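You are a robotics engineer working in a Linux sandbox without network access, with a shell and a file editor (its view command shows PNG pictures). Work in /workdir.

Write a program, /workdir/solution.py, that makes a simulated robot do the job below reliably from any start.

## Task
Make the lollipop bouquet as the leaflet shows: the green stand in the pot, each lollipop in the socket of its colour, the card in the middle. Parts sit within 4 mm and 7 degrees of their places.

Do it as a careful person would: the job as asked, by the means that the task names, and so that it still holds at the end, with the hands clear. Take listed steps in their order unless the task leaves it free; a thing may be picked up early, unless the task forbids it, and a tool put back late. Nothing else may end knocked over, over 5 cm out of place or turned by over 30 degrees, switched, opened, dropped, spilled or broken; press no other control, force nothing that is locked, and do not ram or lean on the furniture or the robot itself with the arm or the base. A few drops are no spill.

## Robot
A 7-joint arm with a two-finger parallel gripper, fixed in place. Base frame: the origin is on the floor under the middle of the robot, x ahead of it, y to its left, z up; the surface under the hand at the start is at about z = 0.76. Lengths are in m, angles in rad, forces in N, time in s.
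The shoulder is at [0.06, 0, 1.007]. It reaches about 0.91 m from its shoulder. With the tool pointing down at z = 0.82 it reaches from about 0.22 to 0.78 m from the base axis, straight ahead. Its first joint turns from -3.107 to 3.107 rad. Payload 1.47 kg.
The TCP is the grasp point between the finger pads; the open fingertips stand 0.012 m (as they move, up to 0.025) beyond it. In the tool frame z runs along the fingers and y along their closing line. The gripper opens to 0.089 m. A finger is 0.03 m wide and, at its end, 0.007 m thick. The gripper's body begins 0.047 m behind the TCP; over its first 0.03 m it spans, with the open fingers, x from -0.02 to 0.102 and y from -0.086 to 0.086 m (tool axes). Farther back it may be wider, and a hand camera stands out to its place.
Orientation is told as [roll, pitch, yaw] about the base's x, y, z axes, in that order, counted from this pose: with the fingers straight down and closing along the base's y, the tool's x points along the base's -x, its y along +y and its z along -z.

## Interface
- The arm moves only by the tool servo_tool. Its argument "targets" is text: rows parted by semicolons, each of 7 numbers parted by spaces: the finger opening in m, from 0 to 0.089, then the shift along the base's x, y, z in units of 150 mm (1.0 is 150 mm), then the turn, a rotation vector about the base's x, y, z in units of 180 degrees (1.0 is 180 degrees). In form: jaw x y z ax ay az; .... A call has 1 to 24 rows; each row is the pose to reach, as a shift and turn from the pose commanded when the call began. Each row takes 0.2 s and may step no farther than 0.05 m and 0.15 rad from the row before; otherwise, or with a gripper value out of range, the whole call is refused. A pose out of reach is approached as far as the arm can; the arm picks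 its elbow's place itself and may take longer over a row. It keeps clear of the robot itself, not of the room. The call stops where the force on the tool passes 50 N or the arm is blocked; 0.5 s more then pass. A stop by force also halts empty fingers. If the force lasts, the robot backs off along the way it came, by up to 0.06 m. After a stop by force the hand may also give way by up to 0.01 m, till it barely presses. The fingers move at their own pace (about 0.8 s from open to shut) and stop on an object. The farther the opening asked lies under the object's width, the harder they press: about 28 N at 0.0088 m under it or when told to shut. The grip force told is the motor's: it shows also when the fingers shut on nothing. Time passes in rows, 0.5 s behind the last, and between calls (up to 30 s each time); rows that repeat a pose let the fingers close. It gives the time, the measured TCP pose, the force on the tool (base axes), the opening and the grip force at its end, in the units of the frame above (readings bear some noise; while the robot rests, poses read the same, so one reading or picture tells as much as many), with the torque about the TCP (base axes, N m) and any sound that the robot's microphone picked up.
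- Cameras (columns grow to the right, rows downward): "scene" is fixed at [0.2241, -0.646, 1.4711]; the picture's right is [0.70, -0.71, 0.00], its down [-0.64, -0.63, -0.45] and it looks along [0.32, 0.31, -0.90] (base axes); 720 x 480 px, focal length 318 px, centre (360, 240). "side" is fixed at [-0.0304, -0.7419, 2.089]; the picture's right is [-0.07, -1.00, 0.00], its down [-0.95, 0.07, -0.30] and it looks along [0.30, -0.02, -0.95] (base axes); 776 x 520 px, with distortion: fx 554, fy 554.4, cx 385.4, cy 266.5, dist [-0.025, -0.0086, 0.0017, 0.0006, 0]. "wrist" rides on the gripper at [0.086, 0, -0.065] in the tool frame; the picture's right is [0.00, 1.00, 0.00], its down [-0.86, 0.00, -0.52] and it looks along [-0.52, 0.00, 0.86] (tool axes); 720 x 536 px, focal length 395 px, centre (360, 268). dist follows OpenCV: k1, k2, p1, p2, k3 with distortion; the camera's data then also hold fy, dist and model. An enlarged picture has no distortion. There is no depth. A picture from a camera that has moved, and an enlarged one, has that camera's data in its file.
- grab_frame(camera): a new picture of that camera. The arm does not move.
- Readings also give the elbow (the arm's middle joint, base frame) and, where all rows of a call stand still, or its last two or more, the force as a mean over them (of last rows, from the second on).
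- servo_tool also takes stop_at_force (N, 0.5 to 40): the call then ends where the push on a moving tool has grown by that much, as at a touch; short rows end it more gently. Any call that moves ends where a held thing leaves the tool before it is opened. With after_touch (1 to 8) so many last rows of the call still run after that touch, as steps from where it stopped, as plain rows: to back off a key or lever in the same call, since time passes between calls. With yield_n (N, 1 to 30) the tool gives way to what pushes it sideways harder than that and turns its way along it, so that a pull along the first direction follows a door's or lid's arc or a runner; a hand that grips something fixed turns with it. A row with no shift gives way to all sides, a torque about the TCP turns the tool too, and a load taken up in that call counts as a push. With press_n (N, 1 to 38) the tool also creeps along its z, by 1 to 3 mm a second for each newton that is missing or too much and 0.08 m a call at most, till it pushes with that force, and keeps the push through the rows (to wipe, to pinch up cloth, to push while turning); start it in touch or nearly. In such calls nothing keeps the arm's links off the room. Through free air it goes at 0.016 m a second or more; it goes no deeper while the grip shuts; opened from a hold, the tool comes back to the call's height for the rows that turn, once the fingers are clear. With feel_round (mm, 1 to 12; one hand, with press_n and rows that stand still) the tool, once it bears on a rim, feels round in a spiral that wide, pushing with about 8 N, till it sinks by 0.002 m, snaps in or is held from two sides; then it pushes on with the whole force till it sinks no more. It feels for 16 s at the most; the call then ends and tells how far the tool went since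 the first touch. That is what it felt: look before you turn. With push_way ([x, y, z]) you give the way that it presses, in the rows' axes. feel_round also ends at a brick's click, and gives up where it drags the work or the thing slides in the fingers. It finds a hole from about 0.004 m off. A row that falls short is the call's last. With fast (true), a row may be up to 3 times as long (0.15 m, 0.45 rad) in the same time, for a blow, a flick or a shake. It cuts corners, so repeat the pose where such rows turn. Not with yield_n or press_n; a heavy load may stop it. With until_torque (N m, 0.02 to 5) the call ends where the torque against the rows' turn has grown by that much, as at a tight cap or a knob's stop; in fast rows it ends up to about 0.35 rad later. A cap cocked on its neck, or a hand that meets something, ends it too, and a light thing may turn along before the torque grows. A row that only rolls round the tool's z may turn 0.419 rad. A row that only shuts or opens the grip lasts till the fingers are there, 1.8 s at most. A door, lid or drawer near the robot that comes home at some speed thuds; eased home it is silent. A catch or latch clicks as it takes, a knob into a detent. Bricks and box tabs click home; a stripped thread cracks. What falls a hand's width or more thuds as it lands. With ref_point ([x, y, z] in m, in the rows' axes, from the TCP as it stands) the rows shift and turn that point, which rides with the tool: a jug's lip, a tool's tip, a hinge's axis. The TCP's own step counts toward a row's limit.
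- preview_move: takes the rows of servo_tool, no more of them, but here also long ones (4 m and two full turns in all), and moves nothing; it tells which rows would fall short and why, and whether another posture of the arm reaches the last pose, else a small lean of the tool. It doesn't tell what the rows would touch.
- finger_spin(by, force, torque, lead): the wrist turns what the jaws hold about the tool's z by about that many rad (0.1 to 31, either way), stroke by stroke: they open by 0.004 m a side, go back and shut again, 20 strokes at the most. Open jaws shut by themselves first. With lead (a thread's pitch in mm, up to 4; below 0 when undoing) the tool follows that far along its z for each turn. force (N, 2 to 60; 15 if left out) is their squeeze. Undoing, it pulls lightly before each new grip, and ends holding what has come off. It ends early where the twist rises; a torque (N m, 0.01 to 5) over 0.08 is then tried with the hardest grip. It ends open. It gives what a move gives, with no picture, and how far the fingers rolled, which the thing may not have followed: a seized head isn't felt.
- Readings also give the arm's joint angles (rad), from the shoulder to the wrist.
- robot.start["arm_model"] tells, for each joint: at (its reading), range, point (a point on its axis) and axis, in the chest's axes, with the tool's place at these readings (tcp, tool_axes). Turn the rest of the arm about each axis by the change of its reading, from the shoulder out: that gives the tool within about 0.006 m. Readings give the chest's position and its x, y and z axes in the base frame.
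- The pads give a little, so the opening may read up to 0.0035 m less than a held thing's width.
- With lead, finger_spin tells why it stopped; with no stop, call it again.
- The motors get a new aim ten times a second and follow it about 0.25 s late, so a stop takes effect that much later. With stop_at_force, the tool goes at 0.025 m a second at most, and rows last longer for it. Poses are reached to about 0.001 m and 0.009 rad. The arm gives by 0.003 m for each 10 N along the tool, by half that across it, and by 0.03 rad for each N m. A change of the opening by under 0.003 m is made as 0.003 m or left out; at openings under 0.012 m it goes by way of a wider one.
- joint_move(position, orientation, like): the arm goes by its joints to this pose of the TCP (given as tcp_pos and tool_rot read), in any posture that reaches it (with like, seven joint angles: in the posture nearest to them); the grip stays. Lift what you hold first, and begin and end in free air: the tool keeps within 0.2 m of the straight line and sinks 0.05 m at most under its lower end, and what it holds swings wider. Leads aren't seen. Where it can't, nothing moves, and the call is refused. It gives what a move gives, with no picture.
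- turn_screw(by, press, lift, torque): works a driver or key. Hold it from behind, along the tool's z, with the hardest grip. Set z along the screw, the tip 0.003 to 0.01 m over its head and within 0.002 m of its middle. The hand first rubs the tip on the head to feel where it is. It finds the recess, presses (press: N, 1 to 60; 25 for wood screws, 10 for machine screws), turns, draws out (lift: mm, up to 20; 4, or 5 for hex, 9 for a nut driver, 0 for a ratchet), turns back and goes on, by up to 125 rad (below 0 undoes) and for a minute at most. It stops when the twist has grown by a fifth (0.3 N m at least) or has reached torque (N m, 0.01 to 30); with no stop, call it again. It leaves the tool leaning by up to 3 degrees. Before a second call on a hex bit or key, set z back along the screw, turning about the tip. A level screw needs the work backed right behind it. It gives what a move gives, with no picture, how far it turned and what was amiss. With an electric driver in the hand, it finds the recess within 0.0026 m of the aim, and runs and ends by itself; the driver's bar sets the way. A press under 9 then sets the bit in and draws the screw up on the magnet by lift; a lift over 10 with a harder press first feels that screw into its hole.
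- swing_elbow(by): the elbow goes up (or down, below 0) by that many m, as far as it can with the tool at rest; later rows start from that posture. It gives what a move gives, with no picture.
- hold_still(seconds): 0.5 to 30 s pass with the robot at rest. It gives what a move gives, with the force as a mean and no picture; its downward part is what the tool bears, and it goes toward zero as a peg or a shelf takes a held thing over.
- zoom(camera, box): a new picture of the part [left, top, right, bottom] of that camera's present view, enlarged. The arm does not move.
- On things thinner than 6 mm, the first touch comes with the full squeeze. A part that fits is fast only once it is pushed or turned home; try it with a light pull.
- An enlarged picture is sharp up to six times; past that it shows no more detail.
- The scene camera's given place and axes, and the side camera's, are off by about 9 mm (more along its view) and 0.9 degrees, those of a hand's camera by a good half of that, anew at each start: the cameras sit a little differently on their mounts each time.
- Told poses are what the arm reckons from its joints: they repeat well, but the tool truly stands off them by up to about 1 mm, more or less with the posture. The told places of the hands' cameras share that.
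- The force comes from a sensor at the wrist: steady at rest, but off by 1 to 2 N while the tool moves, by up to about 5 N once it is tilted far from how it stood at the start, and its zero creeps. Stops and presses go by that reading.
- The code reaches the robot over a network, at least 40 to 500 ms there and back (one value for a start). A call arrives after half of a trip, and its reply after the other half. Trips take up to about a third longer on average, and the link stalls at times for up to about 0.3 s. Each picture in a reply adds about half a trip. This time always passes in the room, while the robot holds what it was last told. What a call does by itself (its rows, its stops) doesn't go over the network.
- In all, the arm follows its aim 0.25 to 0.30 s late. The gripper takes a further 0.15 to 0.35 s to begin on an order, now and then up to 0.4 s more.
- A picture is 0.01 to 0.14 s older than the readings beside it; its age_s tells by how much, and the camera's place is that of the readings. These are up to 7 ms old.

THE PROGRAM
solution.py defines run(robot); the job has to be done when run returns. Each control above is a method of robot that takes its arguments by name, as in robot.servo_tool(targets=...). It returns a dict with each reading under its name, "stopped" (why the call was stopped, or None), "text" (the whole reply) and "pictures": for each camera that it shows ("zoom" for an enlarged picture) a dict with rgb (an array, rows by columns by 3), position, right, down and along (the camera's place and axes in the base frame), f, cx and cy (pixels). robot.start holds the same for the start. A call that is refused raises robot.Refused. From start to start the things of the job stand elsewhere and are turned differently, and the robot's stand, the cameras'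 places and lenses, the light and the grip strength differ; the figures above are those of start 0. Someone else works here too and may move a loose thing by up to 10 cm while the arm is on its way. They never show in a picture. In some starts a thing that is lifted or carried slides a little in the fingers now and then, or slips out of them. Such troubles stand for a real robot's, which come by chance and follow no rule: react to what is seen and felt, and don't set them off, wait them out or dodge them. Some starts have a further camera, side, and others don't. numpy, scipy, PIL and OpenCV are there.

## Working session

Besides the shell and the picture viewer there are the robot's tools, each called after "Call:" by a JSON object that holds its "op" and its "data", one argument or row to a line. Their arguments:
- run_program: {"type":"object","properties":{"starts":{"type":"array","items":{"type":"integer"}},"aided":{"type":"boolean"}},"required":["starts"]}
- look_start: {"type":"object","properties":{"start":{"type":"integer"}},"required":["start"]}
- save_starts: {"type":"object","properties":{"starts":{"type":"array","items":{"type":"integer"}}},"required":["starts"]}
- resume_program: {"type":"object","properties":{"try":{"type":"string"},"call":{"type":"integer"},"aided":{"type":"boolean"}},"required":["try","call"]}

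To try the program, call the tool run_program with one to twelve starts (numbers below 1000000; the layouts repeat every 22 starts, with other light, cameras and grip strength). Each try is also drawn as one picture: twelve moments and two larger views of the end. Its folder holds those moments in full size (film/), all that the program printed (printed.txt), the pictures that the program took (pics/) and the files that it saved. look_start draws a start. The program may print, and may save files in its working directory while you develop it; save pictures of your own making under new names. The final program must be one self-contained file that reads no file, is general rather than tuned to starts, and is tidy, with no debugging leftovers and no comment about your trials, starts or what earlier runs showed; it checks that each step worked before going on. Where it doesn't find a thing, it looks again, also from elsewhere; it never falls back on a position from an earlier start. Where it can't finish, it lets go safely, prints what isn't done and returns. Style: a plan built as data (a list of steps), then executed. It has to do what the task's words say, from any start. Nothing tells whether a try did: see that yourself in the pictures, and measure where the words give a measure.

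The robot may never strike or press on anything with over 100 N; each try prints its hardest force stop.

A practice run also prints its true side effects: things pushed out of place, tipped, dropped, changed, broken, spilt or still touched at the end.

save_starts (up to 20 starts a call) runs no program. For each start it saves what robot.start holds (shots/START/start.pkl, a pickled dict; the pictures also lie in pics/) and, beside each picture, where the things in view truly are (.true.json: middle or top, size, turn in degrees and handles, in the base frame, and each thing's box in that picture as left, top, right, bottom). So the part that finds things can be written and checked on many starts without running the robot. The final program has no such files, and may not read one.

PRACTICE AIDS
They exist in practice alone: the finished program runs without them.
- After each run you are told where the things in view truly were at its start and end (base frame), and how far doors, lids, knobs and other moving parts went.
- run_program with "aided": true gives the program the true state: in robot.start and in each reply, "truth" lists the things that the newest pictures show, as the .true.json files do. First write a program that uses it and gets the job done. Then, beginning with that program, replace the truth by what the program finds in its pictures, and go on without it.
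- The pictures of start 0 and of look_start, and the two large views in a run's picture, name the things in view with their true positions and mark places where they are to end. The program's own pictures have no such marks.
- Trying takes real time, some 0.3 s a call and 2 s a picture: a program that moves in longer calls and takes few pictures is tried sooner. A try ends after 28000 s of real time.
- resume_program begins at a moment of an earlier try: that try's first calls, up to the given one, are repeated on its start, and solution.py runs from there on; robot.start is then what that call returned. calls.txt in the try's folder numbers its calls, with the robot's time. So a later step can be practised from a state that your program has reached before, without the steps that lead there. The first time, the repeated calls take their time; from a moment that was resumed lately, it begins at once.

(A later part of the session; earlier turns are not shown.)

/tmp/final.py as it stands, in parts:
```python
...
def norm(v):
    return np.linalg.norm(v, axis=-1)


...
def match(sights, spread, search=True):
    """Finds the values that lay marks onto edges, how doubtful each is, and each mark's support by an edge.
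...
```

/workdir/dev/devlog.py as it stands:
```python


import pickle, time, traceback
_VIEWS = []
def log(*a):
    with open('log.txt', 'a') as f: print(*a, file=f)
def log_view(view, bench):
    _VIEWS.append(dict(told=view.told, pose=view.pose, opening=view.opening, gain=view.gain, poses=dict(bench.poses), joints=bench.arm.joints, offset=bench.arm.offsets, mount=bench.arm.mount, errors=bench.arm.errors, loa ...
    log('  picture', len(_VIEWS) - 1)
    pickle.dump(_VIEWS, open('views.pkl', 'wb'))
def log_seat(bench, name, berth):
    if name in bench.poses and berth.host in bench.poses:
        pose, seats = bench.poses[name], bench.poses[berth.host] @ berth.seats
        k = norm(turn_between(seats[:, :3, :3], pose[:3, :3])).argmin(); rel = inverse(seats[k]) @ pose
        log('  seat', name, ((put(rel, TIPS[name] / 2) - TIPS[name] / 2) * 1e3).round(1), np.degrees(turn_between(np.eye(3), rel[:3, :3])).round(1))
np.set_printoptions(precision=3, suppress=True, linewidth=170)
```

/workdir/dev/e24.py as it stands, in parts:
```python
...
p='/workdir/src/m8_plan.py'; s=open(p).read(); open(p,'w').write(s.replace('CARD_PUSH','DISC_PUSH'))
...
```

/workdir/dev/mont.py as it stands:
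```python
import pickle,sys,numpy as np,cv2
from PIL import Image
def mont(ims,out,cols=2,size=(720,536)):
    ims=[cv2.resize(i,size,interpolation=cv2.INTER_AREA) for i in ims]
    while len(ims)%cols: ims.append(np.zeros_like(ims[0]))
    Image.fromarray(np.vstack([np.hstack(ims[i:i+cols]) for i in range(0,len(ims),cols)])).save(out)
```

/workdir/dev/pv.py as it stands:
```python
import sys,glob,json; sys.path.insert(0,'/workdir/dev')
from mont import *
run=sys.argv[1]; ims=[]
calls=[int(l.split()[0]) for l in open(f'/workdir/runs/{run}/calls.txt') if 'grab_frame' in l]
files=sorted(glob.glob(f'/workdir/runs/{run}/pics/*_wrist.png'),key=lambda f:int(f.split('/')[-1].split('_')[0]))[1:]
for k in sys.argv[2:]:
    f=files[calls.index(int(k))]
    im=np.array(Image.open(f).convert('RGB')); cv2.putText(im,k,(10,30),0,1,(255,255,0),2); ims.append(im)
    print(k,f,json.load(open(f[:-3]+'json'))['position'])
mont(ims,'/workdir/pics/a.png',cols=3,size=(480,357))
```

View /workdir/pics/a.png

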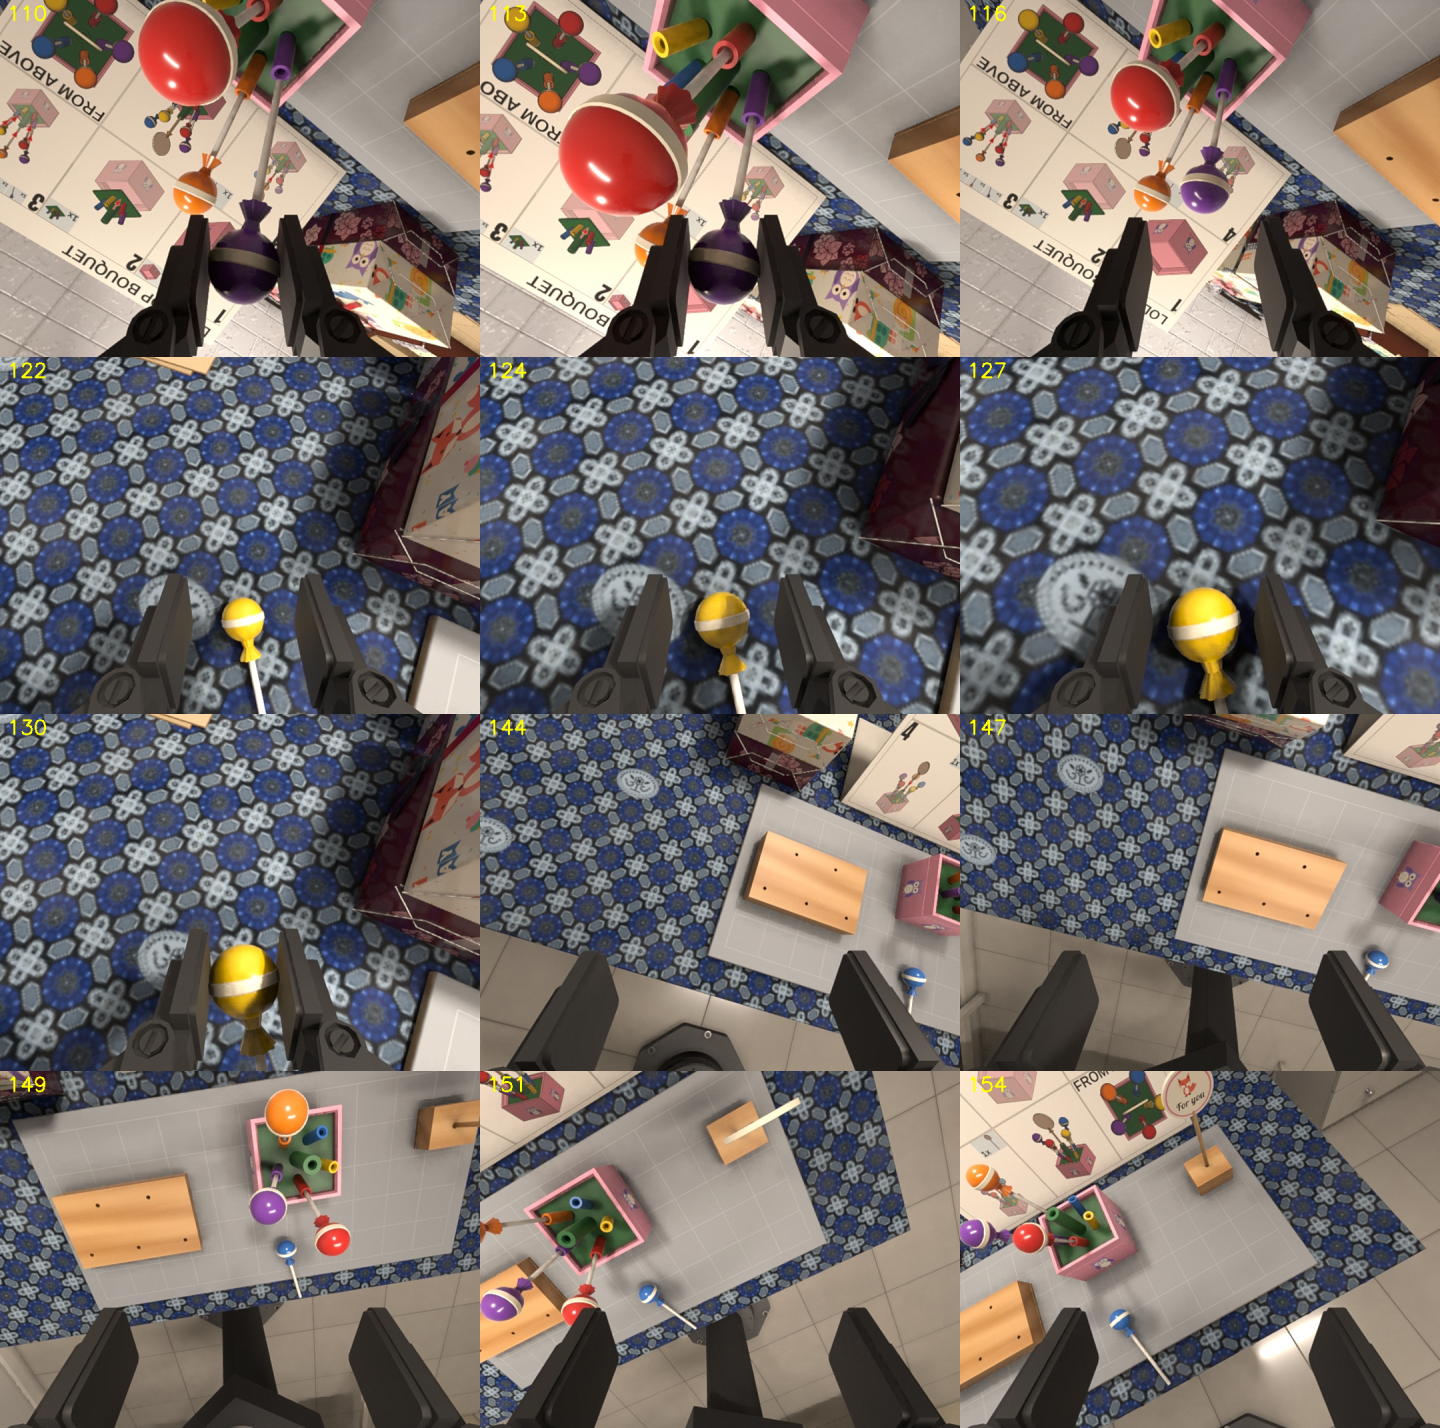

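```bash
cd /workdir; cat src/m7_arm.py
```

```text
# ---------------------------------------------------------------- moving the arm

POINTING_DOWN = np.diag([-1.0, 1.0, -1.0])

# How far the hand camera's given place may stand off the tool's readings, and how noisy these are.
OFFSET_SPREAD, READING_NOISE = np.array([0.002, 0.002, 0.0003, 0.004, 0.004, 0.006]), 0.0004


class Trouble(Exception):
    """A step did not work out."""


class NoWay(Trouble):
    """The arm cannot get to a posture."""


class Arm:
    """The arm with its gripper and hand camera."""

    def __init__(self, robot):
        self.robot = robot
        self.kinematics = Kinematics(robot.start)
        self.mount, self.errors = np.eye(4), np.zeros(7)
        self.note(robot.start)
        self.jaw = min(self.width, WIDE_OPEN)
        self.load = NO_LOAD
        self.equations = np.c_[np.diag(READING_NOISE / OFFSET_SPREAD), np.zeros(6)]
        self.compare(View(robot.start["pictures"]["wrist"]))

    def note(self, reply):
        """Takes in the readings of a reply and tells why the call was stopped, if it was."""
        self.told = frame(reply["tcp_pos"], Rotation.from_euler("xyz", reply["tool_rot"]).as_matrix() @ POINTING_DOWN)
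        self.joints = np.array(reply["joint angles"])
        self.pose = self.kinematics.drift(self.joints, self.errors) @ self.told
        self.width = reply["width"]
        log("    .", reply.get("time"), (self.pose[:3, 3] * 1e3).round(1), self.width, reply["grip_force"], np.array(reply["contact_force"]), reply.get("stopped") or "", reply.get("sound") or "")
        return reply.get("stopped")

    def follow(self, poses, **options):
        rows = [[self.jaw, *(pose[:3, 3] - self.pose[:3, 3]) / 0.15,
                 *turn_between(self.pose[:3, :3], pose[:3, :3]) / np.pi] for pose in poses]
        targets = "; ".join(" ".join(f"{number:.6f}" for number in row) for row in rows)
        try:
            return self.note(self.robot.servo_tool(targets=targets, **options))
        except self.robot.Refused as refusal:
            return str(refusal)

    def move(self, goal, step=0.025, **options):
        """Goes straight to the pose and tells why it stopped short, if it did."""
        poses = between(self.pose, goal, step, 0.1)[1:]
        while len(poses) > 22:
            stopped, poses = self.follow(poses[:22], **options), poses[22:]
            if stopped:
                return stopped
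        return self.follow([*poses, goal], **options)

    def glide(self, goal, **options):
        if self.move(goal, **options):
            raise Trouble("a move was stopped")

    def grip(self, jaw):
        if jaw != self.jaw:
            self.jaw = jaw
            self.follow([self.pose])

    def compare(self, view):
        """Learns from one more picture how the camera's given place stands off the tool's readings."""
        miss = view.given @ inverse(NOMINAL_MOUNT) - self.told
        self.equations = np.vstack([self.equations, np.c_[np.eye(3), view.given[:3, :3], miss[:3, 3]]])
        self.offsets = np.linalg.lstsq(self.equations[:, :6], self.equations[:, 6], rcond=None)[0]

    def picture(self):
        view = View(self.robot.grab_frame(camera="wrist")["pictures"]["wrist"], self.width, self.joints)
        self.compare(view)
        view.align(self.offsets)
        view.correct(self.kinematics.drift(self.joints, self.errors), self.mount)
        self.pose = view.tool
        return view

    def gaps_to(self, joints, solids):
        """How far arm, hand and load stay from each solid in each posture."""
        poses = self.kinematics.forward(joints)
        tips, _, body = hand_beads(round(self.width, 3))
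        return np.minimum(gaps_to(poses, np.vstack([tips[::3], body, self.load]), solids),
                          self.kinematics.gaps_to(joints, solids))

    def route(self, posture, solids):
        """Postures that lead to the given one with the TCP near the straight line, or above it.

        The way may be tight at its ends, and very tight only at a solid that is so near there; else it is wide."""
        ends = np.array([self.joints, posture])
        places, tight = self.kinematics.forward(ends)[:, :3, 3], self.gaps_to(ends, solids) - 0.003
        tight = np.minimum(tight, np.maximum(tight.min(0), 0.018))
        stride, drawback = (0.7, 2.0) if len(self.load) else (1.2, 0.3)
        shares = span(0, 1, stride / max(np.abs(ends[1] - ends[0]).max(), 0.1))[:, None]
        detours = itertools.product((0, 0.025, 0.05, 0.08, 0.12, 0.18, 0.25), (0, 0.06, 0.12, 0.25))
        best = -np.inf, None
        for lift, inward in sorted(detours, key=lambda detour: detour[0] + drawback * detour[1]):
            plain = ends[0] + shares * (ends[1] - ends[0])
            poses = self.kinematics.forward(plain)
            poses[:, :3, 3] = places[0] + shares * (places[1] - places[0]) + lift * Z
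            poses[:, :2, 3] *= 1 - inward
            joints, merit = self.kinematics.solve(poses, plain)
            stops = [ends[0], *joints[(merit > 0) & (np.abs(joints[:, None] - ends).max(2).min(1) > 0.02)], ends[1]]
            path = np.vstack([np.linspace(a, b, 2 + int(np.abs(b - a).max() / 0.04)) for a, b in zip(stops, stops[1:])])
            gaps = self.gaps_to(path, solids)
            wanted = np.minimum((tight[:, None] + 0.08 * np.abs(path[:, None] - ends).max(2)).min(2), 0.04)
            spare = (gaps - wanted).min()
            if spare > best[0] and (gaps.min(1) > tight.min(1, initial=0.008)).all():
                best = spare, stops[1:]
            if spare >= 0:
                break
        log("route", round(best[0] * 1e3), (tight.min(0) * 1e3).round(), lift, inward, len(best[1] or ()))
        if best[1] is None:
            raise NoWay("there is no free way")
        return best[1]

    def jump(self, posture, halvings=2):
        """One move by the joints, or two shorter ones where the robot refuses it; False if it refuses those too."""
        pose = self.kinematics.forward(posture)[0]
        rpy = Rotation.from_matrix(pose[:3, :3] @ POINTING_DOWN).as_euler("xyz")
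        try:
            reply = self.robot.joint_move(position=pose[:3, 3].tolist(), orientation=rpy.tolist(),
                                          like=posture.tolist())
        except self.robot.Refused:
            log("refused", halvings, self.joints.round(3).tolist(), posture.round(3).tolist(), pose[:3, 3].round(3))
            halfway = (self.joints + posture) / 2
            return halvings > 0 and self.jump(halfway, halvings - 1) and self.jump(posture, halvings - 1)
        if self.note(reply):
            raise Trouble("a move was stopped")
        log("jump off by", np.abs(self.joints - posture).max().round(2), (self.joints - posture).round(2) if np.abs(self.joints - posture).max() > .1 else "")
        return True

    def travel(self, posture, solids):
        """Goes to the posture through free air. Postures that the robot refuses are barred from later plans."""
        for stop in self.route(posture, solids):
            if not self.jump(stop):
                self.kinematics.barred = np.vstack([self.kinematics.barred, stop])
                raise NoWay("the robot refuses the move")

    def face(self, target, distance, side, solids):
        """Brings the camera to look at the target, as nearly from the given side as it can; False if it cannot."""
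        outward = np.arctan2(*(target - self.kinematics.shoulder)[1::-1])
        sides = np.vstack([unit(side), Z, heading(*grid(np.radians(range(0, 360, 30)), [1.3, 1.05, 0.8]).T)])
        options = [(2 * angle(way, side) + 0.25 * abs(roll) + 4 * farther, way, roll, farther) for way in sides
                   for roll in (0, 0.7, -0.7, 1.4, -1.4) for farther in (0, 0.08)]
        options.sort(key=lambda option: option[0])
        for first in range(0, len(options), 30):
            batch = options[first:first + 30]
            cameras = np.array([along(target + (distance + farther) * way, -way, np.cross(heading(outward + roll), way))
                                for _, way, roll, farther in batch])
            joints, merit = self.kinematics.postures(cameras @ inverse(NOMINAL_MOUNT))
            good = (merit > 0.08) & (self.gaps_to(joints, solids) > 0.03).all(0)
            if good.any():
                with suppress(NoWay):
                    self.travel(joints[good.argmax()], solids)
                    self.grip(self.jaw if len(self.load) else WIDE_OPEN)
                    return True
        return False
```

```bash
cd /workdir; ls runs | wc -l; grep -h "^    \." runs/*/printed.txt | sed -E 's/.*\] //' | sed -E 's/[0-9.]+/N/g' | sort | uniq -c | sort -rn | head -30
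```

```text
172
```

```bash
cd /workdir; cat dev/sum.py; cat dev/mk.sh; cat dev/ed.py; ls runs | tail -50 | tr '\n' ' '
```

```text
import sys,re,glob
for d in sorted(sum((glob.glob('/workdir/runs/'+a) for a in sys.argv[1:]),[])):
    out=[]; seat=None
    for l in open(d+'/log.txt'):
        l=l.rstrip()
        if l.startswith('== carry'):
            w=l.split(); out.append(f"\n {w[2]}>{' '.join(w[3:-4])} h{w[-4]} {w[-2]}/{w[-1]}")
        elif l.startswith('== shove'): out.append('\n'+l[2:])
        elif l.startswith('route') and int(l.split()[1])<-6: out.append(' route'+l.split()[1])
        elif l.startswith('== turn'): out.append('\n turn '+l.split()[2])
        elif l.startswith('push'): 
            s=float(l.split()[3]); out.append(' ok' if s<2 else f' SHORT{s}')
        elif 'left the tool' in l: out.append(' SLIP@'+l.split()[1])
        elif l.startswith('<run_path>'): out.append(' !'+l.split(': ',1)[1])
        elif l.startswith('refused'): out.append(' refused')
        elif l.startswith('found') and l.endswith('None'): out.append(' ?'+l.split()[1])
        elif l.startswith('  held'):
            t=[abs(float(x)) for x in re.findall(r'-?[\d.]+',l.split('turn')[1])]
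            if max(t)>3.5: out.append(f' turned{max(t)}')
            if float(l.split()[2])<0.6: out.append(' held'+l.split()[2])
        elif l.startswith('  refit'):
            w=l.replace('card holder','cardholder').split(); t=[abs(float(x)) for x in re.findall(r'-?[\d.]+',l.split('[')[1])]
            if float(w[2])<0.6 or int(w[3])<30: out.append(f' refit:{w[1]},{w[2]},{w[3]}')
            elif max(t)>4.5: out.append(f' moved:{w[1]},{max(t)}')
        elif l.startswith('    .') and 'stopped' in l and 'as was asked' not in l: out.append(' STOP:'+l.split(']')[2][:70])
    print(d.split('/')[-1],''.join(out).replace('\n',' |'))
#!/bin/sh
cd /workdir; cat src/m*.py dev/devlog.py > solution.py; python3 -m py_compile solution.py && python3 -m pyflakes solution.py 2>/dev/null; rm -rf __pycache__
def sub(path, old, new):
    path='/workdir/src/'+path
    s=open(path).read(); assert s.count(old)==1,(path,old,s.count(old)); open(path,'w').write(s.replace(old,new))
def between(path, a, b, new):
    path='/workdir/src/'+path
    s=open(path).read(); assert s.count(a)==1,(a,s.count(a)); i=s.index(a); j=s.index(b,i) if b else len(s); open(path,'w').write(s[:i]+new+s[j:])
032_start21 034_start12 034_start17 034_start20 034_start21 035_start12 035_start9 038_start16 039_start166 039_start167 039_start168 039_start170 039_start171 039_start174 039_start175 039_start188 040_start220 040_start221 040_start222 040_start223 040_start235 040_start238 040_start239 041_start224 041_start225 041_start226 041_start227 041_start228 041_start229 041_start230 041_start231 047_start2013 047_start2014 047_start2022 047_start2043 047_start2057 047_start2077 047_start230 047_start231 048_start440 048_start441 048_start442 048_start443 048_start444 048_start445 048_start446 048_start447 048_start448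 048_start449 048_start450 
```

```bash
cd /workdir; cat > dev/slips.py <<'EOF'
import glob,re,numpy as np
for f in sorted(glob.glob('/workdir/runs/*/log.txt')):
    L=open(f).read().split('\n')
    carry=None; t0=None; prev=[]; n=0
    for i,l in enumerate(L):
        if l.startswith('== carry'): carry=l.split()[2]; prev=[]
        if l.startswith('    .'):
            m=re.match(r'\s+\. (\S+) \[([^\]]*)\] (\S+) (\S+)',l)
            if not m: continue
            t=float(m[1]); p=np.array(m[2].split(),float)
            if 'left the tool' in l and prev:
                tp,pp=prev[-1][:2]
                grip=[q for q in prev if q[2]>5]
                kind='jump' if any(x.startswith(('jump','route')) for x in L[i-1:i]) else 'servo'
                print(f.split('/')[-2],carry,kind,'since grip %.1f'%(t-grip[0][0] if grip else -1),'dt %.1f'%(t-tp),'from',pp.round(),'to',p.round(),'d %.0f'%np.linalg.norm(p-pp), l.split(']')[2][:0], 'THUD' if 'thud' in l else '')
            prev.append((t,p,float(m[4])))
EOF
python3 dev/slips.py; grep -h 'left the tool' runs/04*/log.txt | head -3
```

```text
014_start0 orange servo since grip 3.0 dt 3.0 from [ 492. -171.  791.] to [ 492. -171.  853.] d 62  
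014_start0 yellow servo since grip 113.4 dt 1.7 from [ 217. -552.  798.] to [ 216. -552.  824.] d 25  
016_start6 yellow servo since grip 14.6 dt 4.0 from [ 214. -602.  867.] to [ 203. -605.  809.] d 59  
017_start44 blue jump since grip 7.4 dt 1.5 from [ 334. -454.  870.] to [ 355. -438.  868.] d 27  
017_start44 blue jump since grip 7.8 dt 1.9 from [ 237. -480.  998.] to [ 303. -539. 1075.] d 118  
018_start23 stand servo since grip 2.5 dt 2.5 from [ 141. -674.  838.] to [ 142. -675.  890.] d 53  
018_start23 stand servo since grip 1.7 dt 1.7 from [ 142. -675.  838.] to [ 142. -674.  868.] d 30  
018_start25 purple servo since grip 2.4 dt 2.4 from [ 426. -365.  799.] to [ 426. -365.  848.] d 49  
020_start69 blue servo since grip 2.1 dt 2.1 from [ 593. -460.  800.] to [ 593. -460.  839.] d 39  
022_start0 stand servo since grip 2.6 dt 2.6 from [ 244. -642.  840.] to [ 244. -642.  892.] d 51  
022_start11 stand servo since grip 2.6 dt 2.6 from [ 216. -647.  837.] to [ 216. -648.  892.] d 54  
022_start5 card servo since grip 2.8 dt 2.8 from [ 407. -577.  818.] to [ 400. -550.  865.] d 55  
023_start46 blue servo since grip 2.0 dt 2.0 from [ 486. -536.  796.] to [ 486. -536.  833.] d 38  
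023_start48 purple servo since grip 3.9 dt 3.9 from [ 536. -494.  800.] to [ 536. -494.  879.] d 79  
026_start75 orange servo since grip 3.4 dt 3.4 from [368. 202. 803.] to [368. 202. 871.] d 68  
029_start92 stand jump since grip 6.6 dt 2.5 from [ 245. -682.  920.] to [ 303. -619.  938.] d 88  
029_start92 yellow servo since grip 3.0 dt 3.0 from [ 549. -302.  800.] to [ 549. -302.  860.] d 60  
030_start117 blue jump since grip 6.2 dt 2.1 from [ 501. -467.  880.] to [ 441. -411.  906.] d 86  
030_start135 stand servo since grip 1.7 dt 1.7 from [ 157. -663.  838.] to [ 157. -663.  870.] d 32  
030_start135 red servo since grip 4.4 dt 0.4 from [ 648. -369.  872.] to [ 648. -369.  871.] d 0  
030_start141 blue jump since grip 7.2 dt 0.7 from [518. 431. 945.] to [519. 431. 945.] d 0  
030_start141 yellow servo since grip 14.7 dt 3.7 from [561. -37. 874.] to [575. -29. 822.] d 54  
030_start141 purple servo since grip 2.2 dt 2.2 from [342. 545. 793.] to [342. 546. 827.] d 35  
034_start20 stand servo since grip 2.4 dt 2.4 from [ 196. -508.  837.] to [ 196. -508.  875.] d 39  
034_start20 red servo since grip 14.8 dt 4.1 from [ 234. -489.  871.] to [ 241. -477.  817.] d 56  
039_start166 stand servo since grip 3.1 dt 3.1 from [ 132. -502.  838.] to [ 132. -502.  902.] d 64  
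040_start222 blue servo since grip 3.1 dt 3.1 from [ 485. -537.  796.] to [ 485. -537.  860.] d 65  
040_start239 stand jump since grip 5.6 dt 1.6 from [ 172. -630.  917.] to [ 172. -630.  943.] d 26  
041_start231 yellow jump since grip 334.0 dt 2.2 from [ 553. -144. 1044.] to [ 592. -214. 1058.] d 82  
041_start231 red jump since grip 207.8 dt 1.7 from [ 387. -346. 1048.] to [ 399. -334. 1034.] d 22  
041_start231 purple jump since grip 8.8 dt 2.1 from [ 541. -180.  927.] to [ 448. -302.  983.] d 164  
047_start2013 purple jump since grip 6.8 dt 0.7 from [ 447. -272.  907.] to [ 447. -272.  907.] d 0  
047_start230 purple servo since grip 4.0 dt 4.0 from [ 400. -534.  800.] to [ 401. -534.  879.] d 80  
047_start230 purple servo since grip 4.3 dt 4.3 from [ 405. -537.  802.] to [ 405. -538.  882.] d 80  
    . 247.7 [ 484.7 -536.6  860.3] 0.0 22.7 [0. 0. 0.] stopped in row 13: the held thing left the tool; the commanded pose is now the measured one 
    . 59.3 [ 172.4 -629.5  943. ] 0.0052 0.1 [-0.1  0.  -0.3] the held thing left the tool; the commanded pose is now the measured one 
    . 3537.5 [ 592.1 -213.6 1057.5] 0.018 0.0 [ 0.1  0.1 -0.2] the held thing left the tool; the commanded pose is now the measured one 
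```

```bash
cd /workdir; python3 dev/pv.py 048_start440 156 160 164 166 168 170 172 174 177 184 187 189
```

```text
156 /workdir/runs/048_start440/pics/187_wrist.png [0.3321, -0.3822, 1.1476]
160 /workdir/runs/048_start440/pics/192_wrist.png [0.4436, -0.3428, 1.1485]
164 /workdir/runs/048_start440/pics/196_wrist.png [0.2457, -0.5407, 1.1496]
166 /workdir/runs/048_start440/pics/198_wrist.png [0.1315, -0.6824, 1.1492]
168 /workdir/runs/048_start440/pics/200_wrist.png [0.3591, -0.5411, 1.1487]
170 /workdir/runs/048_start440/pics/202_wrist.png [0.5567, -0.3711, 1.1488]
172 /workdir/runs/048_start440/pics/205_wrist.png [0.7553, -0.2432, 1.1487]
174 /workdir/runs/048_start440/pics/207_wrist.png [0.634, -0.0809, 1.1491]
177 /workdir/runs/048_start440/pics/210_wrist.png [0.4007, -0.3904, 1.0504]
184 /workdir/runs/048_start440/pics/218_wrist.png [0.2128, -0.5859, 1.0503]
187 /workdir/runs/048_start440/pics/221_wrist.png [0.3931, -0.5714, 1.1231]
189 /workdir/runs/048_start440/pics/224_wrist.png [0.5566, -0.1725, 1.1487]
```

View /workdir/pics/a.png

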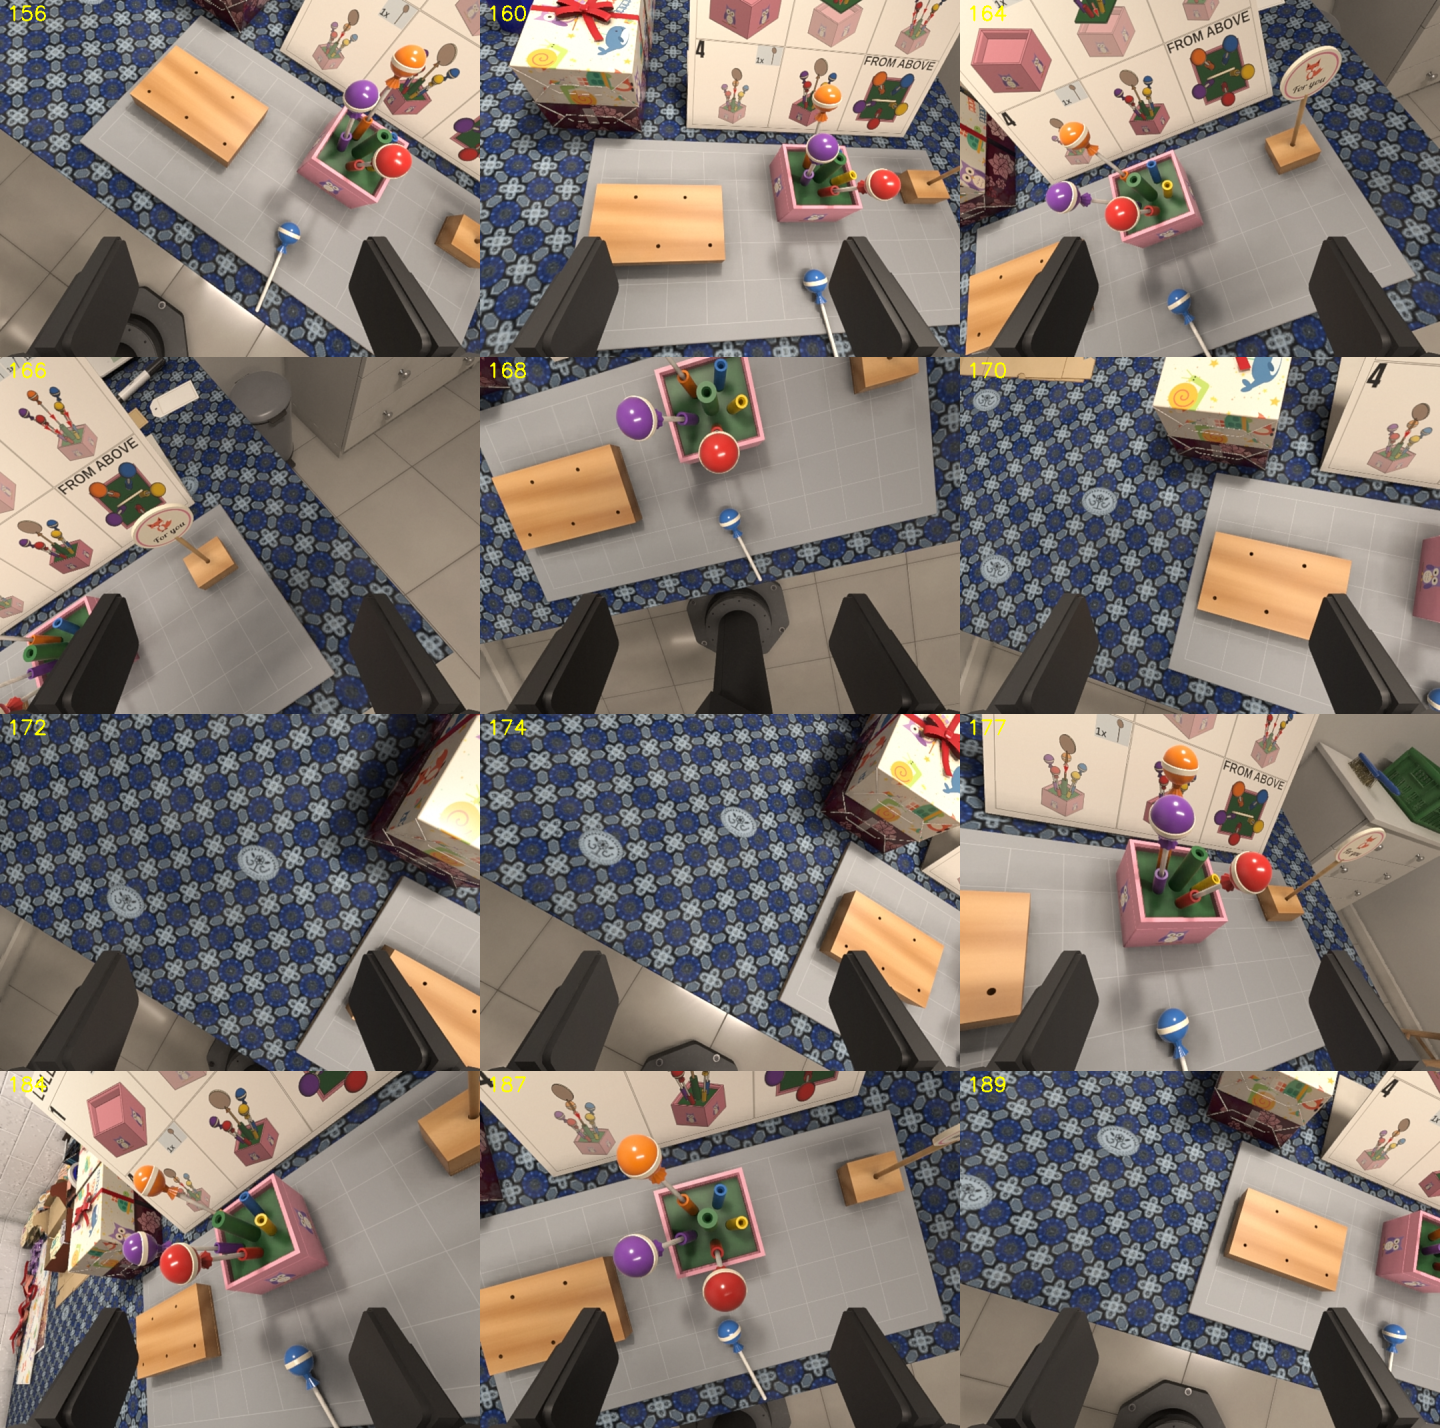

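```bash
cd /workdir; cmp solution.py runs/048_start440/solution.py && echo same; grep -nE "log\(|traceback|open\(|truth|pickle" solution.py | head
```

```text
same
```

Call:
{"op": "run_program", "data": {
  "starts": [451,452,453,454,455,456,457,458,459,460,461]
}}

```text
start 451: the program ran to its end; ended at 624 s after 302 calls; force stops 0; side effects: none; picture: runs/049_start451/film.png
truly, at the start (base frame, m): pink flower pot middle [0.368, -0.486, 0.802], turned 133.0 degrees; green stand middle [0.219, -0.651, 0.801], turned -118.0 degrees; red lollipop middle [0.62, -0.413, 0.795], turned -95.0 degrees; yellow lollipop middle [0.51, -0.454, 0.778], turned -100.0 degrees; blue lollipop middle [0.426, -0.405, 0.778], turned 77.0 degrees; orange lollipop middle [0.273, -0.536, 0.778], turned -162.0 degrees; purple lollipop middle [0.501, -0.236, 0.773], turned -95.0 degrees; round greeting card middle [0.308, -0.706, 0.867], turned -135.0 degrees
truly, at the end (base frame, m): pink flower pot middle [0.368, -0.486, 0.802], turned 133.0 degrees; green stand middle [0.369, -0.486, 0.851], turned -137.0 degrees; red lollipop middle [0.34, -0.454, 0.888], turned -91.0 degrees; yellow lollipop middle [0.331, -0.505, 0.888], turned 110.0 degrees; blue lollipop middle [0.374, -0.529, 0.888], turned 127.0 degrees; orange lollipop middle [0.411, -0.494, 0.888], turned -5.0 degrees; purple lollipop middle [0.39, -0.448, 0.888], turned -65.0 degrees; round greeting card middle [0.37, -0.486, 0.917], turned -137.0 degrees; grey work board middle [0.435, -0.491, 0.764], turned -135.0 degrees; lollipop holder middle [0.569, -0.357, 0.784], turned -135.0 degrees; card holder middle [0.308, -0.703, 0.784], turned -135.0 degrees
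The bouquet is done.

start 452: the program ran to its end; ended at 631 s after 352 calls; force stops 0; side effects: none; picture: runs/049_start452/film.png
truly, at the start (base frame, m): pink flower pot middle [0.227, -0.407, 0.802], turned 146.0 degrees; green stand middle [0.13, -0.502, 0.801], turned 62.0 degrees; red lollipop middle [0.607, -0.309, 0.774], turned 37.0 degrees; yellow lollipop middle [0.555, -0.395, 0.777], turned 54.0 degrees; blue lollipop middle [0.431, -0.196, 0.777], turned -67.0 degrees; orange lollipop middle [0.573, -0.155, 0.769], turned 88.0 degrees; purple lollipop middle [0.279, -0.485, 0.778], turned -9.0 degrees; round greeting card middle [0.202, -0.67, 0.867], turned -135.0 degrees; grey work board middle [0.329, -0.456, 0.764], turned -135.0 degrees; lollipop holder middle [0.463, -0.322, 0.784], turned -135.0 degrees; card holder middle [0.202, -0.668, 0.784], turned -135.0 degrees
truly, at the end (base frame, m): pink flower pot middle [0.227, -0.407, 0.802], turned 146.0 degrees; green stand middle [0.228, -0.406, 0.851], turned -124.0 degrees; red lollipop middle [0.192, -0.383, 0.888], turned -175.0 degrees; yellow lollipop middle [0.194, -0.433, 0.888], turned 151.0 degrees; blue lollipop middle [0.242, -0.447, 0.888], turned -49.0 degrees; orange lollipop middle [0.271, -0.404, 0.888], turned -42.0 degrees; purple lollipop middle [0.24, -0.365, 0.888], turned 149.0 degrees; round greeting card middle [0.227, -0.407, 0.917], turned -124.0 degrees; grey work board middle [0.329, -0.456, 0.764], turned -135.0 degrees; card holder middle [0.201, -0.669, 0.784], turned -135.0 degrees
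truly, parts that move: upper blank right front tab turns from 90 (shut) to 0 (open) degrees: -0 at the start, -0 to -0 on the way, -0 at the end; lower blank right front tab turns from 90 (shut) to 0 (open) degrees: -0 at the start, -0 to -0 on the way, -0 at the end; upper blank front wall turns from 90 (shut) to 0 (open) degrees: 0 at the start, 0 to 0 on the way, 0 at the end
Trouble with the purple lollipop within reach: a move was stopped.
The bouquet is done.

start 453: the program ran to its end; ended at 426 s after 249 calls; force stops 0; side effects: none; picture: runs/049_start453/film.png
truly, at the start (base frame, m): pink flower pot middle [0.44, -0.539, 0.802], turned -99.0 degrees; green stand middle [0.243, -0.503, 0.801], turned 164.0 degrees; red lollipop middle [0.765, -0.194, 0.769], turned -159.0 degrees; yellow lollipop middle [0.54, -0.237, 0.778], turned 172.0 degrees; blue lollipop middle [0.366, -0.303, 0.769], turned -16.0 degrees; orange lollipop middle [0.486, -0.248, 0.773], turned 34.0 degrees; purple lollipop middle [0.409, -0.421, 0.778], turned -137.0 degrees; round greeting card middle [0.308, -0.706, 0.867], turned -135.0 degrees
truly, at the end (base frame, m): pink flower pot middle [0.44, -0.539, 0.802], turned -99.0 degrees; green stand middle [0.44, -0.539, 0.851], turned -99.0 degrees; red lollipop middle [0.398, -0.533, 0.888], turned 30.0 degrees; yellow lollipop middle [0.422, -0.578, 0.888], turned 58.0 degrees; blue lollipop middle [0.471, -0.57, 0.888], turned 44.0 degrees; orange lollipop middle [0.478, -0.519, 0.888], turned 164.0 degrees; purple lollipop middle [0.434, -0.497, 0.888], turned -92.0 degrees; round greeting card middle [0.441, -0.539, 0.917], turned -99.0 degrees; grey work board middle [0.435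, -0.491, 0.764], turned -135.0 degrees; leaflet middle [0.582, -0.719, 0.893], turned -134.0 degrees; lollipop holder middle [0.569, -0.357, 0.784], turned -135.0 degrees; card holder middle [0.308, -0.704, 0.784], turned -135.0 degrees
truly, parts that move: upper blank right front tab turns from 90 (shut) to 0 (open) degrees: -0 at the start, -0 to -0 on the way, -0 at the end; lower blank right front tab turns from 90 (shut) to 0 (open) degrees: -0 at the start, -0 to -0 on the way, -0 at the end
The bouquet is done.

start 454: the program ran to its end; ended at 593 s after 338 calls; force stops 0; side effects: none; picture: runs/049_start454/film.png
truly, at the start (base frame, m): pink flower pot middle [0.247, -0.584, 0.802], turned -134.0 degrees; green stand middle [0.097, -0.686, 0.801], turned 73.0 degrees; red lollipop middle [0.51, -0.366, 0.773], turned -150.0 degrees; yellow lollipop middle [0.425, -0.3, 0.774], turned -39.0 degrees; blue lollipop middle [0.389, -0.532, 0.778], turned 49.0 degrees; orange lollipop middle [0.328, -0.324, 0.773], turned -79.0 degrees; purple lollipop middle [0.29, -0.467, 0.778], turned -2.0 degrees; round greeting card middle [0.162, -0.783, 0.867], turned -134.0 degrees
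truly, at the end (base frame, m): pink flower pot middle [0.247, -0.584, 0.802], turned -134.0 degrees; green stand middle [0.248, -0.584, 0.851], turned -134.0 degrees; red lollipop middle [0.217, -0.554, 0.888], turned 79.0 degrees; yellow lollipop middle [0.21, -0.604, 0.888], turned 106.0 degrees; blue lollipop middle [0.255, -0.626, 0.888], turned 34.0 degrees; orange lollipop middle [0.291, -0.59, 0.888], turned 86.0 degrees; purple lollipop middle [0.268, -0.546, 0.888], turned -49.0 degrees; round greeting card middle [0.248, -0.584, 0.917], turned -134.0 degrees; grey work board middle [0.285, -0.566, 0.764], turned -134.0 degrees; lollipop holder middle [0.417, -0.43, 0.784], turned -134.0 degrees; card holder middle [0.161, -0.781, 0.784], turned -134.0 degrees; leaflet middle [0.461, -0.777, 0.893], turned -137.0 degrees
truly, parts that move: upper blank right front tab turns from 90 (shut) to 0 (open) degrees: -0 at the start, -0 to -0 on the way, -0 at the end; lower blank right front tab turns from 90 (shut) to 0 (open) degrees: -0 at the start, -0 to -0 on the way, -0 at the end
Trouble with the green stand in the pot: the stand is not where it was.
The bouquet is done.

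start 455: the program ran to its end; ended at 541 s after 292 calls; force stops 0; side effects: none; picture: runs/049_start455/film.png
truly, at the start (base frame, m): pink flower pot middle [0.284, -0.473, 0.802], turned -123.0 degrees; green stand middle [0.205, -0.564, 0.801], turned -125.0 degrees; red lollipop middle [0.532, -0.448, 0.774], turned -133.0 degrees; yellow lollipop middle [0.266, -0.228, 0.76], turned -132.0 degrees; blue lollipop middle [0.34, -0.306, 0.778], turned -38.0 degrees; orange lollipop middle [0.546, -0.281, 0.769], turned 24.0 degrees; purple lollipop middle [0.12, -0.512, 0.778], turned 115.0 degrees; round greeting card middle [0.167, -0.706, 0.867], turned -135.0 degrees; grey work board middle [0.294, -0.491, 0.764], turned -135.0 degrees; card holder middle [0.166, -0.704, 0.784], turned -135.0 degrees
truly, at the end (base frame, m): pink flower pot middle [0.284, -0.473, 0.802], turned -123.0 degrees; green stand middle [0.284, -0.473, 0.851], turned -123.0 degrees; red lollipop middle [0.248, -0.449, 0.888], turned -72.0 degrees; yellow lollipop middle [0.251, -0.5, 0.888], turned -85.0 degrees; blue lollipop middle [0.299, -0.513, 0.888], turned -1.0 degrees; orange lollipop middle [0.327, -0.471, 0.888], turned -86.0 degrees; purple lollipop middle [0.296, -0.432, 0.888], turned -47.0 degrees; round greeting card middle [0.284, -0.473, 0.917], turned -123.0 degrees; grey work board middle [0.294, -0.491, 0.764], turned -135.0 degrees; lollipop holder middle [0.428, -0.357, 0.784], turned -135.0 degrees; leaflet middle [0.449, -0.717, 0.893], turned -135.0 degrees
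truly, parts that move: upper blank right front tab turns from 90 (shut) to 0 (open) degrees: -0 at the start, -0 to -0 on the way, -0 at the end; lower blank right front tab turns from 90 (shut) to 0 (open) degrees: -0 at the start, -0 to -0 on the way, -0 at the end
The bouquet is done.

start 456: the program ran to its end; ended at 665 s after 301 calls; force stops 0; side effects: none; picture: runs/049_start456/film.png
truly, at the start (base frame, m): pink flower pot middle [0.453, -0.479, 0.802], turned 149.0 degrees; green stand middle [0.18, -0.646, 0.801], turned -137.0 degrees; red lollipop middle [0.411, -0.395, 0.778], turned 82.0 degrees; yellow lollipop middle [0.618, -0.173, 0.769], turned 73.0 degrees; blue lollipop middle [0.434, -0.293, 0.795], turned -92.0 degrees; orange lollipop middle [0.311, -0.51, 0.778], turned 92.0 degrees; purple lollipop middle [0.305, -0.367, 0.776], turned -14.0 degrees; round greeting card middle [0.273, -0.67, 0.867], turned -135.0 degrees
truly, at the end (base frame, m): pink flower pot middle [0.453, -0.48, 0.802], turned 149.0 degrees; green stand middle [0.453, -0.479, 0.851], turned -121.0 degrees; red lollipop middle [0.417, -0.457, 0.888], turned 168.0 degrees; yellow lollipop middle [0.421, -0.508, 0.888], turned 34.0 degrees; blue lollipop middle [0.47, -0.519, 0.888], turned -91.0 degrees; orange lollipop middle [0.496, -0.476, 0.888], turned -2.0 degrees; purple lollipop middle [0.464, -0.438, 0.888], turned 20.0 degrees; round greeting card middle [0.453, -0.479, 0.917], turned -121.0 degrees; grey work board middle [0.4, -0.456, 0.764], turned -135.0 degrees; lollipop holder middle [0.534, -0.322, 0.784], turned -135.0 degrees; leaflet middle [0.585, -0.663, 0.893], turned -136.0 degrees
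truly, parts that move: upper blank right front tab turns from 90 (shut) to 0 (open) degrees: -0 at the start, -0 to -0 on the way, -0 at the end
The bouquet is done.

start 457: the program ran to its end; ended at 445 s after 245 calls; force stops 0; side effects: none; picture: runs/049_start457/film.png
truly, at the start (base frame, m): pink flower pot middle [0.192, -0.438, 0.802], turned 45.0 degrees; green stand middle [0.278, -0.323, 0.801], turned -55.0 degrees; red lollipop middle [0.319, -0.507, 0.778], turned -18.0 degrees; yellow lollipop middle [0.524, -0.381, 0.778], turned 145.0 degrees; blue lollipop middle [0.163, -0.559, 0.778], turned 75.0 degrees; orange lollipop middle [0.394, -0.449, 0.778], turned 49.0 degrees; purple lollipop middle [0.32, -0.413, 0.795], turned 177.0 degrees; round greeting card middle [0.167, -0.706, 0.867], turned -135.0 degrees; grey work board middle [0.294, -0.491, 0.764], turned -135.0 degrees; lollipop holder middle [0.428, -0.357, 0.784], turned -135.0 degrees; card holder middle [0.166, -0.704, 0.784], turned -135.0 degrees; leaflet middle [0.447, -0.716, 0.893], turned -137.0 degrees
truly, at the end (base frame, m): pink flower pot middle [0.192, -0.438, 0.802], turned 45.0 degrees; green stand middle [0.193, -0.438, 0.851], turned -135.0 degrees; red lollipop middle [0.163, -0.408, 0.888], turned -101.0 degrees; yellow lollipop middle [0.155, -0.458, 0.888], turned 60.0 degrees; blue lollipop middle [0.199, -0.481, 0.888], turned 54.0 degrees; orange lollipop middle [0.236, -0.445, 0.888], turned -69.0 degrees; purple lollipop middle [0.213, -0.4, 0.888], turned -159.0 degrees; round greeting card middle [0.193, -0.439, 0.917], turned -135.0 degrees; grey work board middle [0.294, -0.491, 0.764], turned -135.0 degrees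; card holder middle [0.167, -0.704, 0.784], turned -135.0 degrees
truly, parts that move: upper blank right front tab turns from 90 (shut) to 0 (open) degrees: -0 at the start, -0 to -0 on the way, -0 at the end; lower blank right front tab turns from 90 (shut) to 0 (open) degrees: -0 at the start, -0 to -0 on the way, -0 at the end
The bouquet is done.

start 458: the program ran to its end; ended at 438 s after 268 calls; force stops 0; side effects: none; picture: runs/049_start458/film.png
truly, at the start (base frame, m): pink flower pot middle [0.429, -0.534, 0.802], turned -141.0 degrees; green stand middle [0.214, -0.648, 0.801], turned -154.0 degrees; red lollipop middle [0.557, -0.248, 0.777], turned -60.0 degrees; yellow lollipop middle [0.396, -0.338, 0.774], turned 98.0 degrees; blue lollipop middle [0.326, -0.441, 0.778], turned -46.0 degrees; orange lollipop middle [0.303, -0.522, 0.778], turned -59.0 degrees; purple lollipop middle [0.466, -0.273, 0.775], turned 176.0 degrees; round greeting card middle [0.308, -0.706, 0.867], turned -135.0 degrees
truly, at the end (base frame, m): pink flower pot middle [0.429, -0.534, 0.802], turned -141.0 degrees; green stand middle [0.43, -0.534, 0.851], turned -141.0 degrees; red lollipop middle [0.403, -0.5, 0.888], turned -94.0 degrees; yellow lollipop middle [0.39, -0.549, 0.888], turned 113.0 degrees; blue lollipop middle [0.432, -0.577, 0.888], turned -22.0 degrees; orange lollipop middle [0.472, -0.545, 0.888], turned 17.0 degrees; purple lollipop middle [0.453, -0.498, 0.888], turned -56.0 degrees; round greeting card middle [0.43, -0.534, 0.917], turned -142.0 degrees; grey work board middle [0.435, -0.491, 0.764], turned -135.0 degrees; leaflet middle [0.59, -0.705, 0.893], turned -135.0 degrees; lollipop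 holder middle [0.569, -0.357, 0.784], turned -135.0 degrees; card holder middle [0.308, -0.703, 0.784], turned -135.0 degrees
The bouquet is done.

start 459: the program ran to its end; ended at 664 s after 344 calls; force stops 0; side effects: none; picture: runs/049_start459/film.png
truly, at the start (base frame, m): pink flower pot middle [0.302, -0.548, 0.802], turned 62.0 degrees; green stand middle [0.172, -0.63, 0.801], turned 67.0 degrees; red lollipop middle [0.3, -0.39, 0.776], turned 49.0 degrees; yellow lollipop middle [0.409, -0.3, 0.778], turned -22.0 degrees; blue lollipop middle [0.572, -0.384, 0.776], turned -44.0 degrees; orange lollipop middle [0.223, -0.406, 0.773], turned 93.0 degrees; purple lollipop middle [0.478, -0.559, 0.778], turned 127.0 degrees; round greeting card middle [0.202, -0.741, 0.867], turned -135.0 degrees; lollipop holder middle [0.463, -0.392, 0.784], turned -135.0 degrees; grey work board middle [0.329, -0.527, 0.764], turned -135.0 degrees
truly, at the end (base frame, m): pink flower pot middle [0.302, -0.548, 0.802], turned 62.0 degrees; green stand middle [0.303, -0.548, 0.851], turned -118.0 degrees; red lollipop middle [0.265, -0.527, 0.888], turned 84.0 degrees; yellow lollipop middle [0.272, -0.578, 0.888], turned 97.0 degrees; blue lollipop middle [0.322, -0.586, 0.888], turned -4.0 degrees; orange lollipop middle [0.345, -0.542, 0.888], turned 123.0 degrees; purple lollipop middle [0.31, -0.506, 0.888], turned 148.0 degrees; round greeting card middle [0.303, -0.548, 0.917], turned -117.0 degrees; grey work board middle [0.329, -0.527, 0.764], turned -135.0 degrees; lollipop holder middle [0.463, -0.392, 0.784], turned -135.0 degrees; leaflet middle [0.504, -0.719, 0.893], turned -135.0 degrees; card holder middle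 [0.201, -0.739, 0.784], turned -135.0 degrees
truly, parts that move: upper blank right front tab turns from 90 (shut) to 0 (open) degrees: -0 at the start, -0 to -0 on the way, -0 at the end
The bouquet is done.

start 460: the program ran to its end; ended at 639 s after 316 calls; force stops 0; side effects: none; picture: runs/049_start460/film.png
truly, at the start (base frame, m): pink flower pot middle [0.367, -0.521, 0.802], turned 56.0 degrees; green stand middle [0.195, -0.507, 0.801], turned -88.0 degrees; red lollipop middle [0.576, -0.38, 0.775], turned -16.0 degrees; yellow lollipop middle [0.503, -0.457, 0.778], turned -28.0 degrees; blue lollipop middle [0.563, -0.231, 0.769], turned -161.0 degrees; orange lollipop middle [0.228, -0.667, 0.778], turned 115.0 degrees; purple lollipop middle [0.373, -0.365, 0.778], turned -73.0 degrees; round greeting card middle [0.202, -0.741, 0.867], turned -135.0 degrees; lollipop holder middle [0.463, -0.392, 0.784], turned -135.0 degrees; grey work board middle [0.329, -0.527, 0.764], turned -135.0 degrees; gift with a red bow middle [0.719, -0.497, 0.859], turned -134.0 degrees; maroon gift middle [0.721, -0.496, 0.792], turned -135.0 degrees; leaflet middle [0.513, -0.725, 0.893], turned -132.0 degrees
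truly, at the end (base frame, m): pink flower pot middle [0.367, -0.521, 0.802], turned 56.0 degrees; green stand middle [0.368, -0.521, 0.851], turned -124.0 degrees; red lollipop middle [0.332, -0.497, 0.888], turned -109.0 degrees; yellow lollipop middle [0.334, -0.548, 0.888], turned 114.0 degrees; blue lollipop middle [0.382, -0.561, 0.888], turned -12.0 degrees; orange lollipop middle [0.411, -0.519, 0.888], turned -43.0 degrees; purple lollipop middle [0.38, -0.48, 0.888], turned -86.0 degrees; round greeting card middle [0.368, -0.521, 0.917], turned -124.0 degrees; grey work board middle [0.329, -0.527, 0.764], turned -135.0 degrees; lollipop holder middle [0.463, -0.392, 0.784], turned -135.0 degrees; leaflet middle [0.513, -0.725, 0.893], turned -132.0 degrees
truly, parts that move: upper blank right front tab turns from 90 (shut) to 0 (open) degrees: -0 at the start, -0 to -0 on the way, -0 at the end
The bouquet is done.

start 461: the program ran to its end; ended at 549 s after 331 calls; force stops 0; side effects: none; picture: runs/049_start461/film.png
truly, at the start (base frame, m): pink flower pot middle [0.326, -0.541, 0.802], turned -108.0 degrees; green stand middle [0.128, -0.605, 0.801], turned 61.0 degrees; red lollipop middle [0.425, -0.238, 0.779], turned -85.0 degrees; yellow lollipop middle [0.36, -0.352, 0.778], turned 128.0 degrees; blue lollipop middle [0.433, -0.241, 0.776], turned -55.0 degrees; orange lollipop middle [0.592, -0.414, 0.776], turned -32.0 degrees; purple lollipop middle [0.233, -0.446, 0.774], turned -148.0 degrees; round greeting card middle [0.202, -0.741, 0.867], turned -135.0 degrees; lollipop holder middle [0.463, -0.392, 0.784], turned -135.0 degrees
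truly, at the end (base frame, m): pink flower pot middle [0.326, -0.541, 0.802], turned -108.0 degrees; green stand middle [0.327, -0.541, 0.851], turned -108.0 degrees; red lollipop middle [0.286, -0.527, 0.888], turned -4.0 degrees; yellow lollipop middle [0.301, -0.575, 0.888], turned 64.0 degrees; blue lollipop middle [0.352, -0.576, 0.888], turned 12.0 degrees; orange lollipop middle [0.368, -0.528, 0.888], turned -165.0 degrees; purple lollipop middle [0.327, -0.498, 0.888], turned 140.0 degrees; round greeting card middle [0.326, -0.541, 0.917], turned -108.0 degrees; grey work board middle [0.329, -0.527, 0.764], turned -135.0 degrees; lollipop holder middle [0.463, -0.392, 0.784], turned -135.0 degrees; leaflet middle [0.484, -0.753, 0.893], turned -135.0 degrees; card holder middle [0.202, -0.738, 0.784], turned -135.0 degrees
truly, parts that move: upper blank right front tab turns from 90 (shut) to 0 (open) degrees: -0 at the start, -0 to -0 on the way, -0 at the end
Trouble with the green stand in the pot: the stand is not where it was.
The bouquet is done.
```

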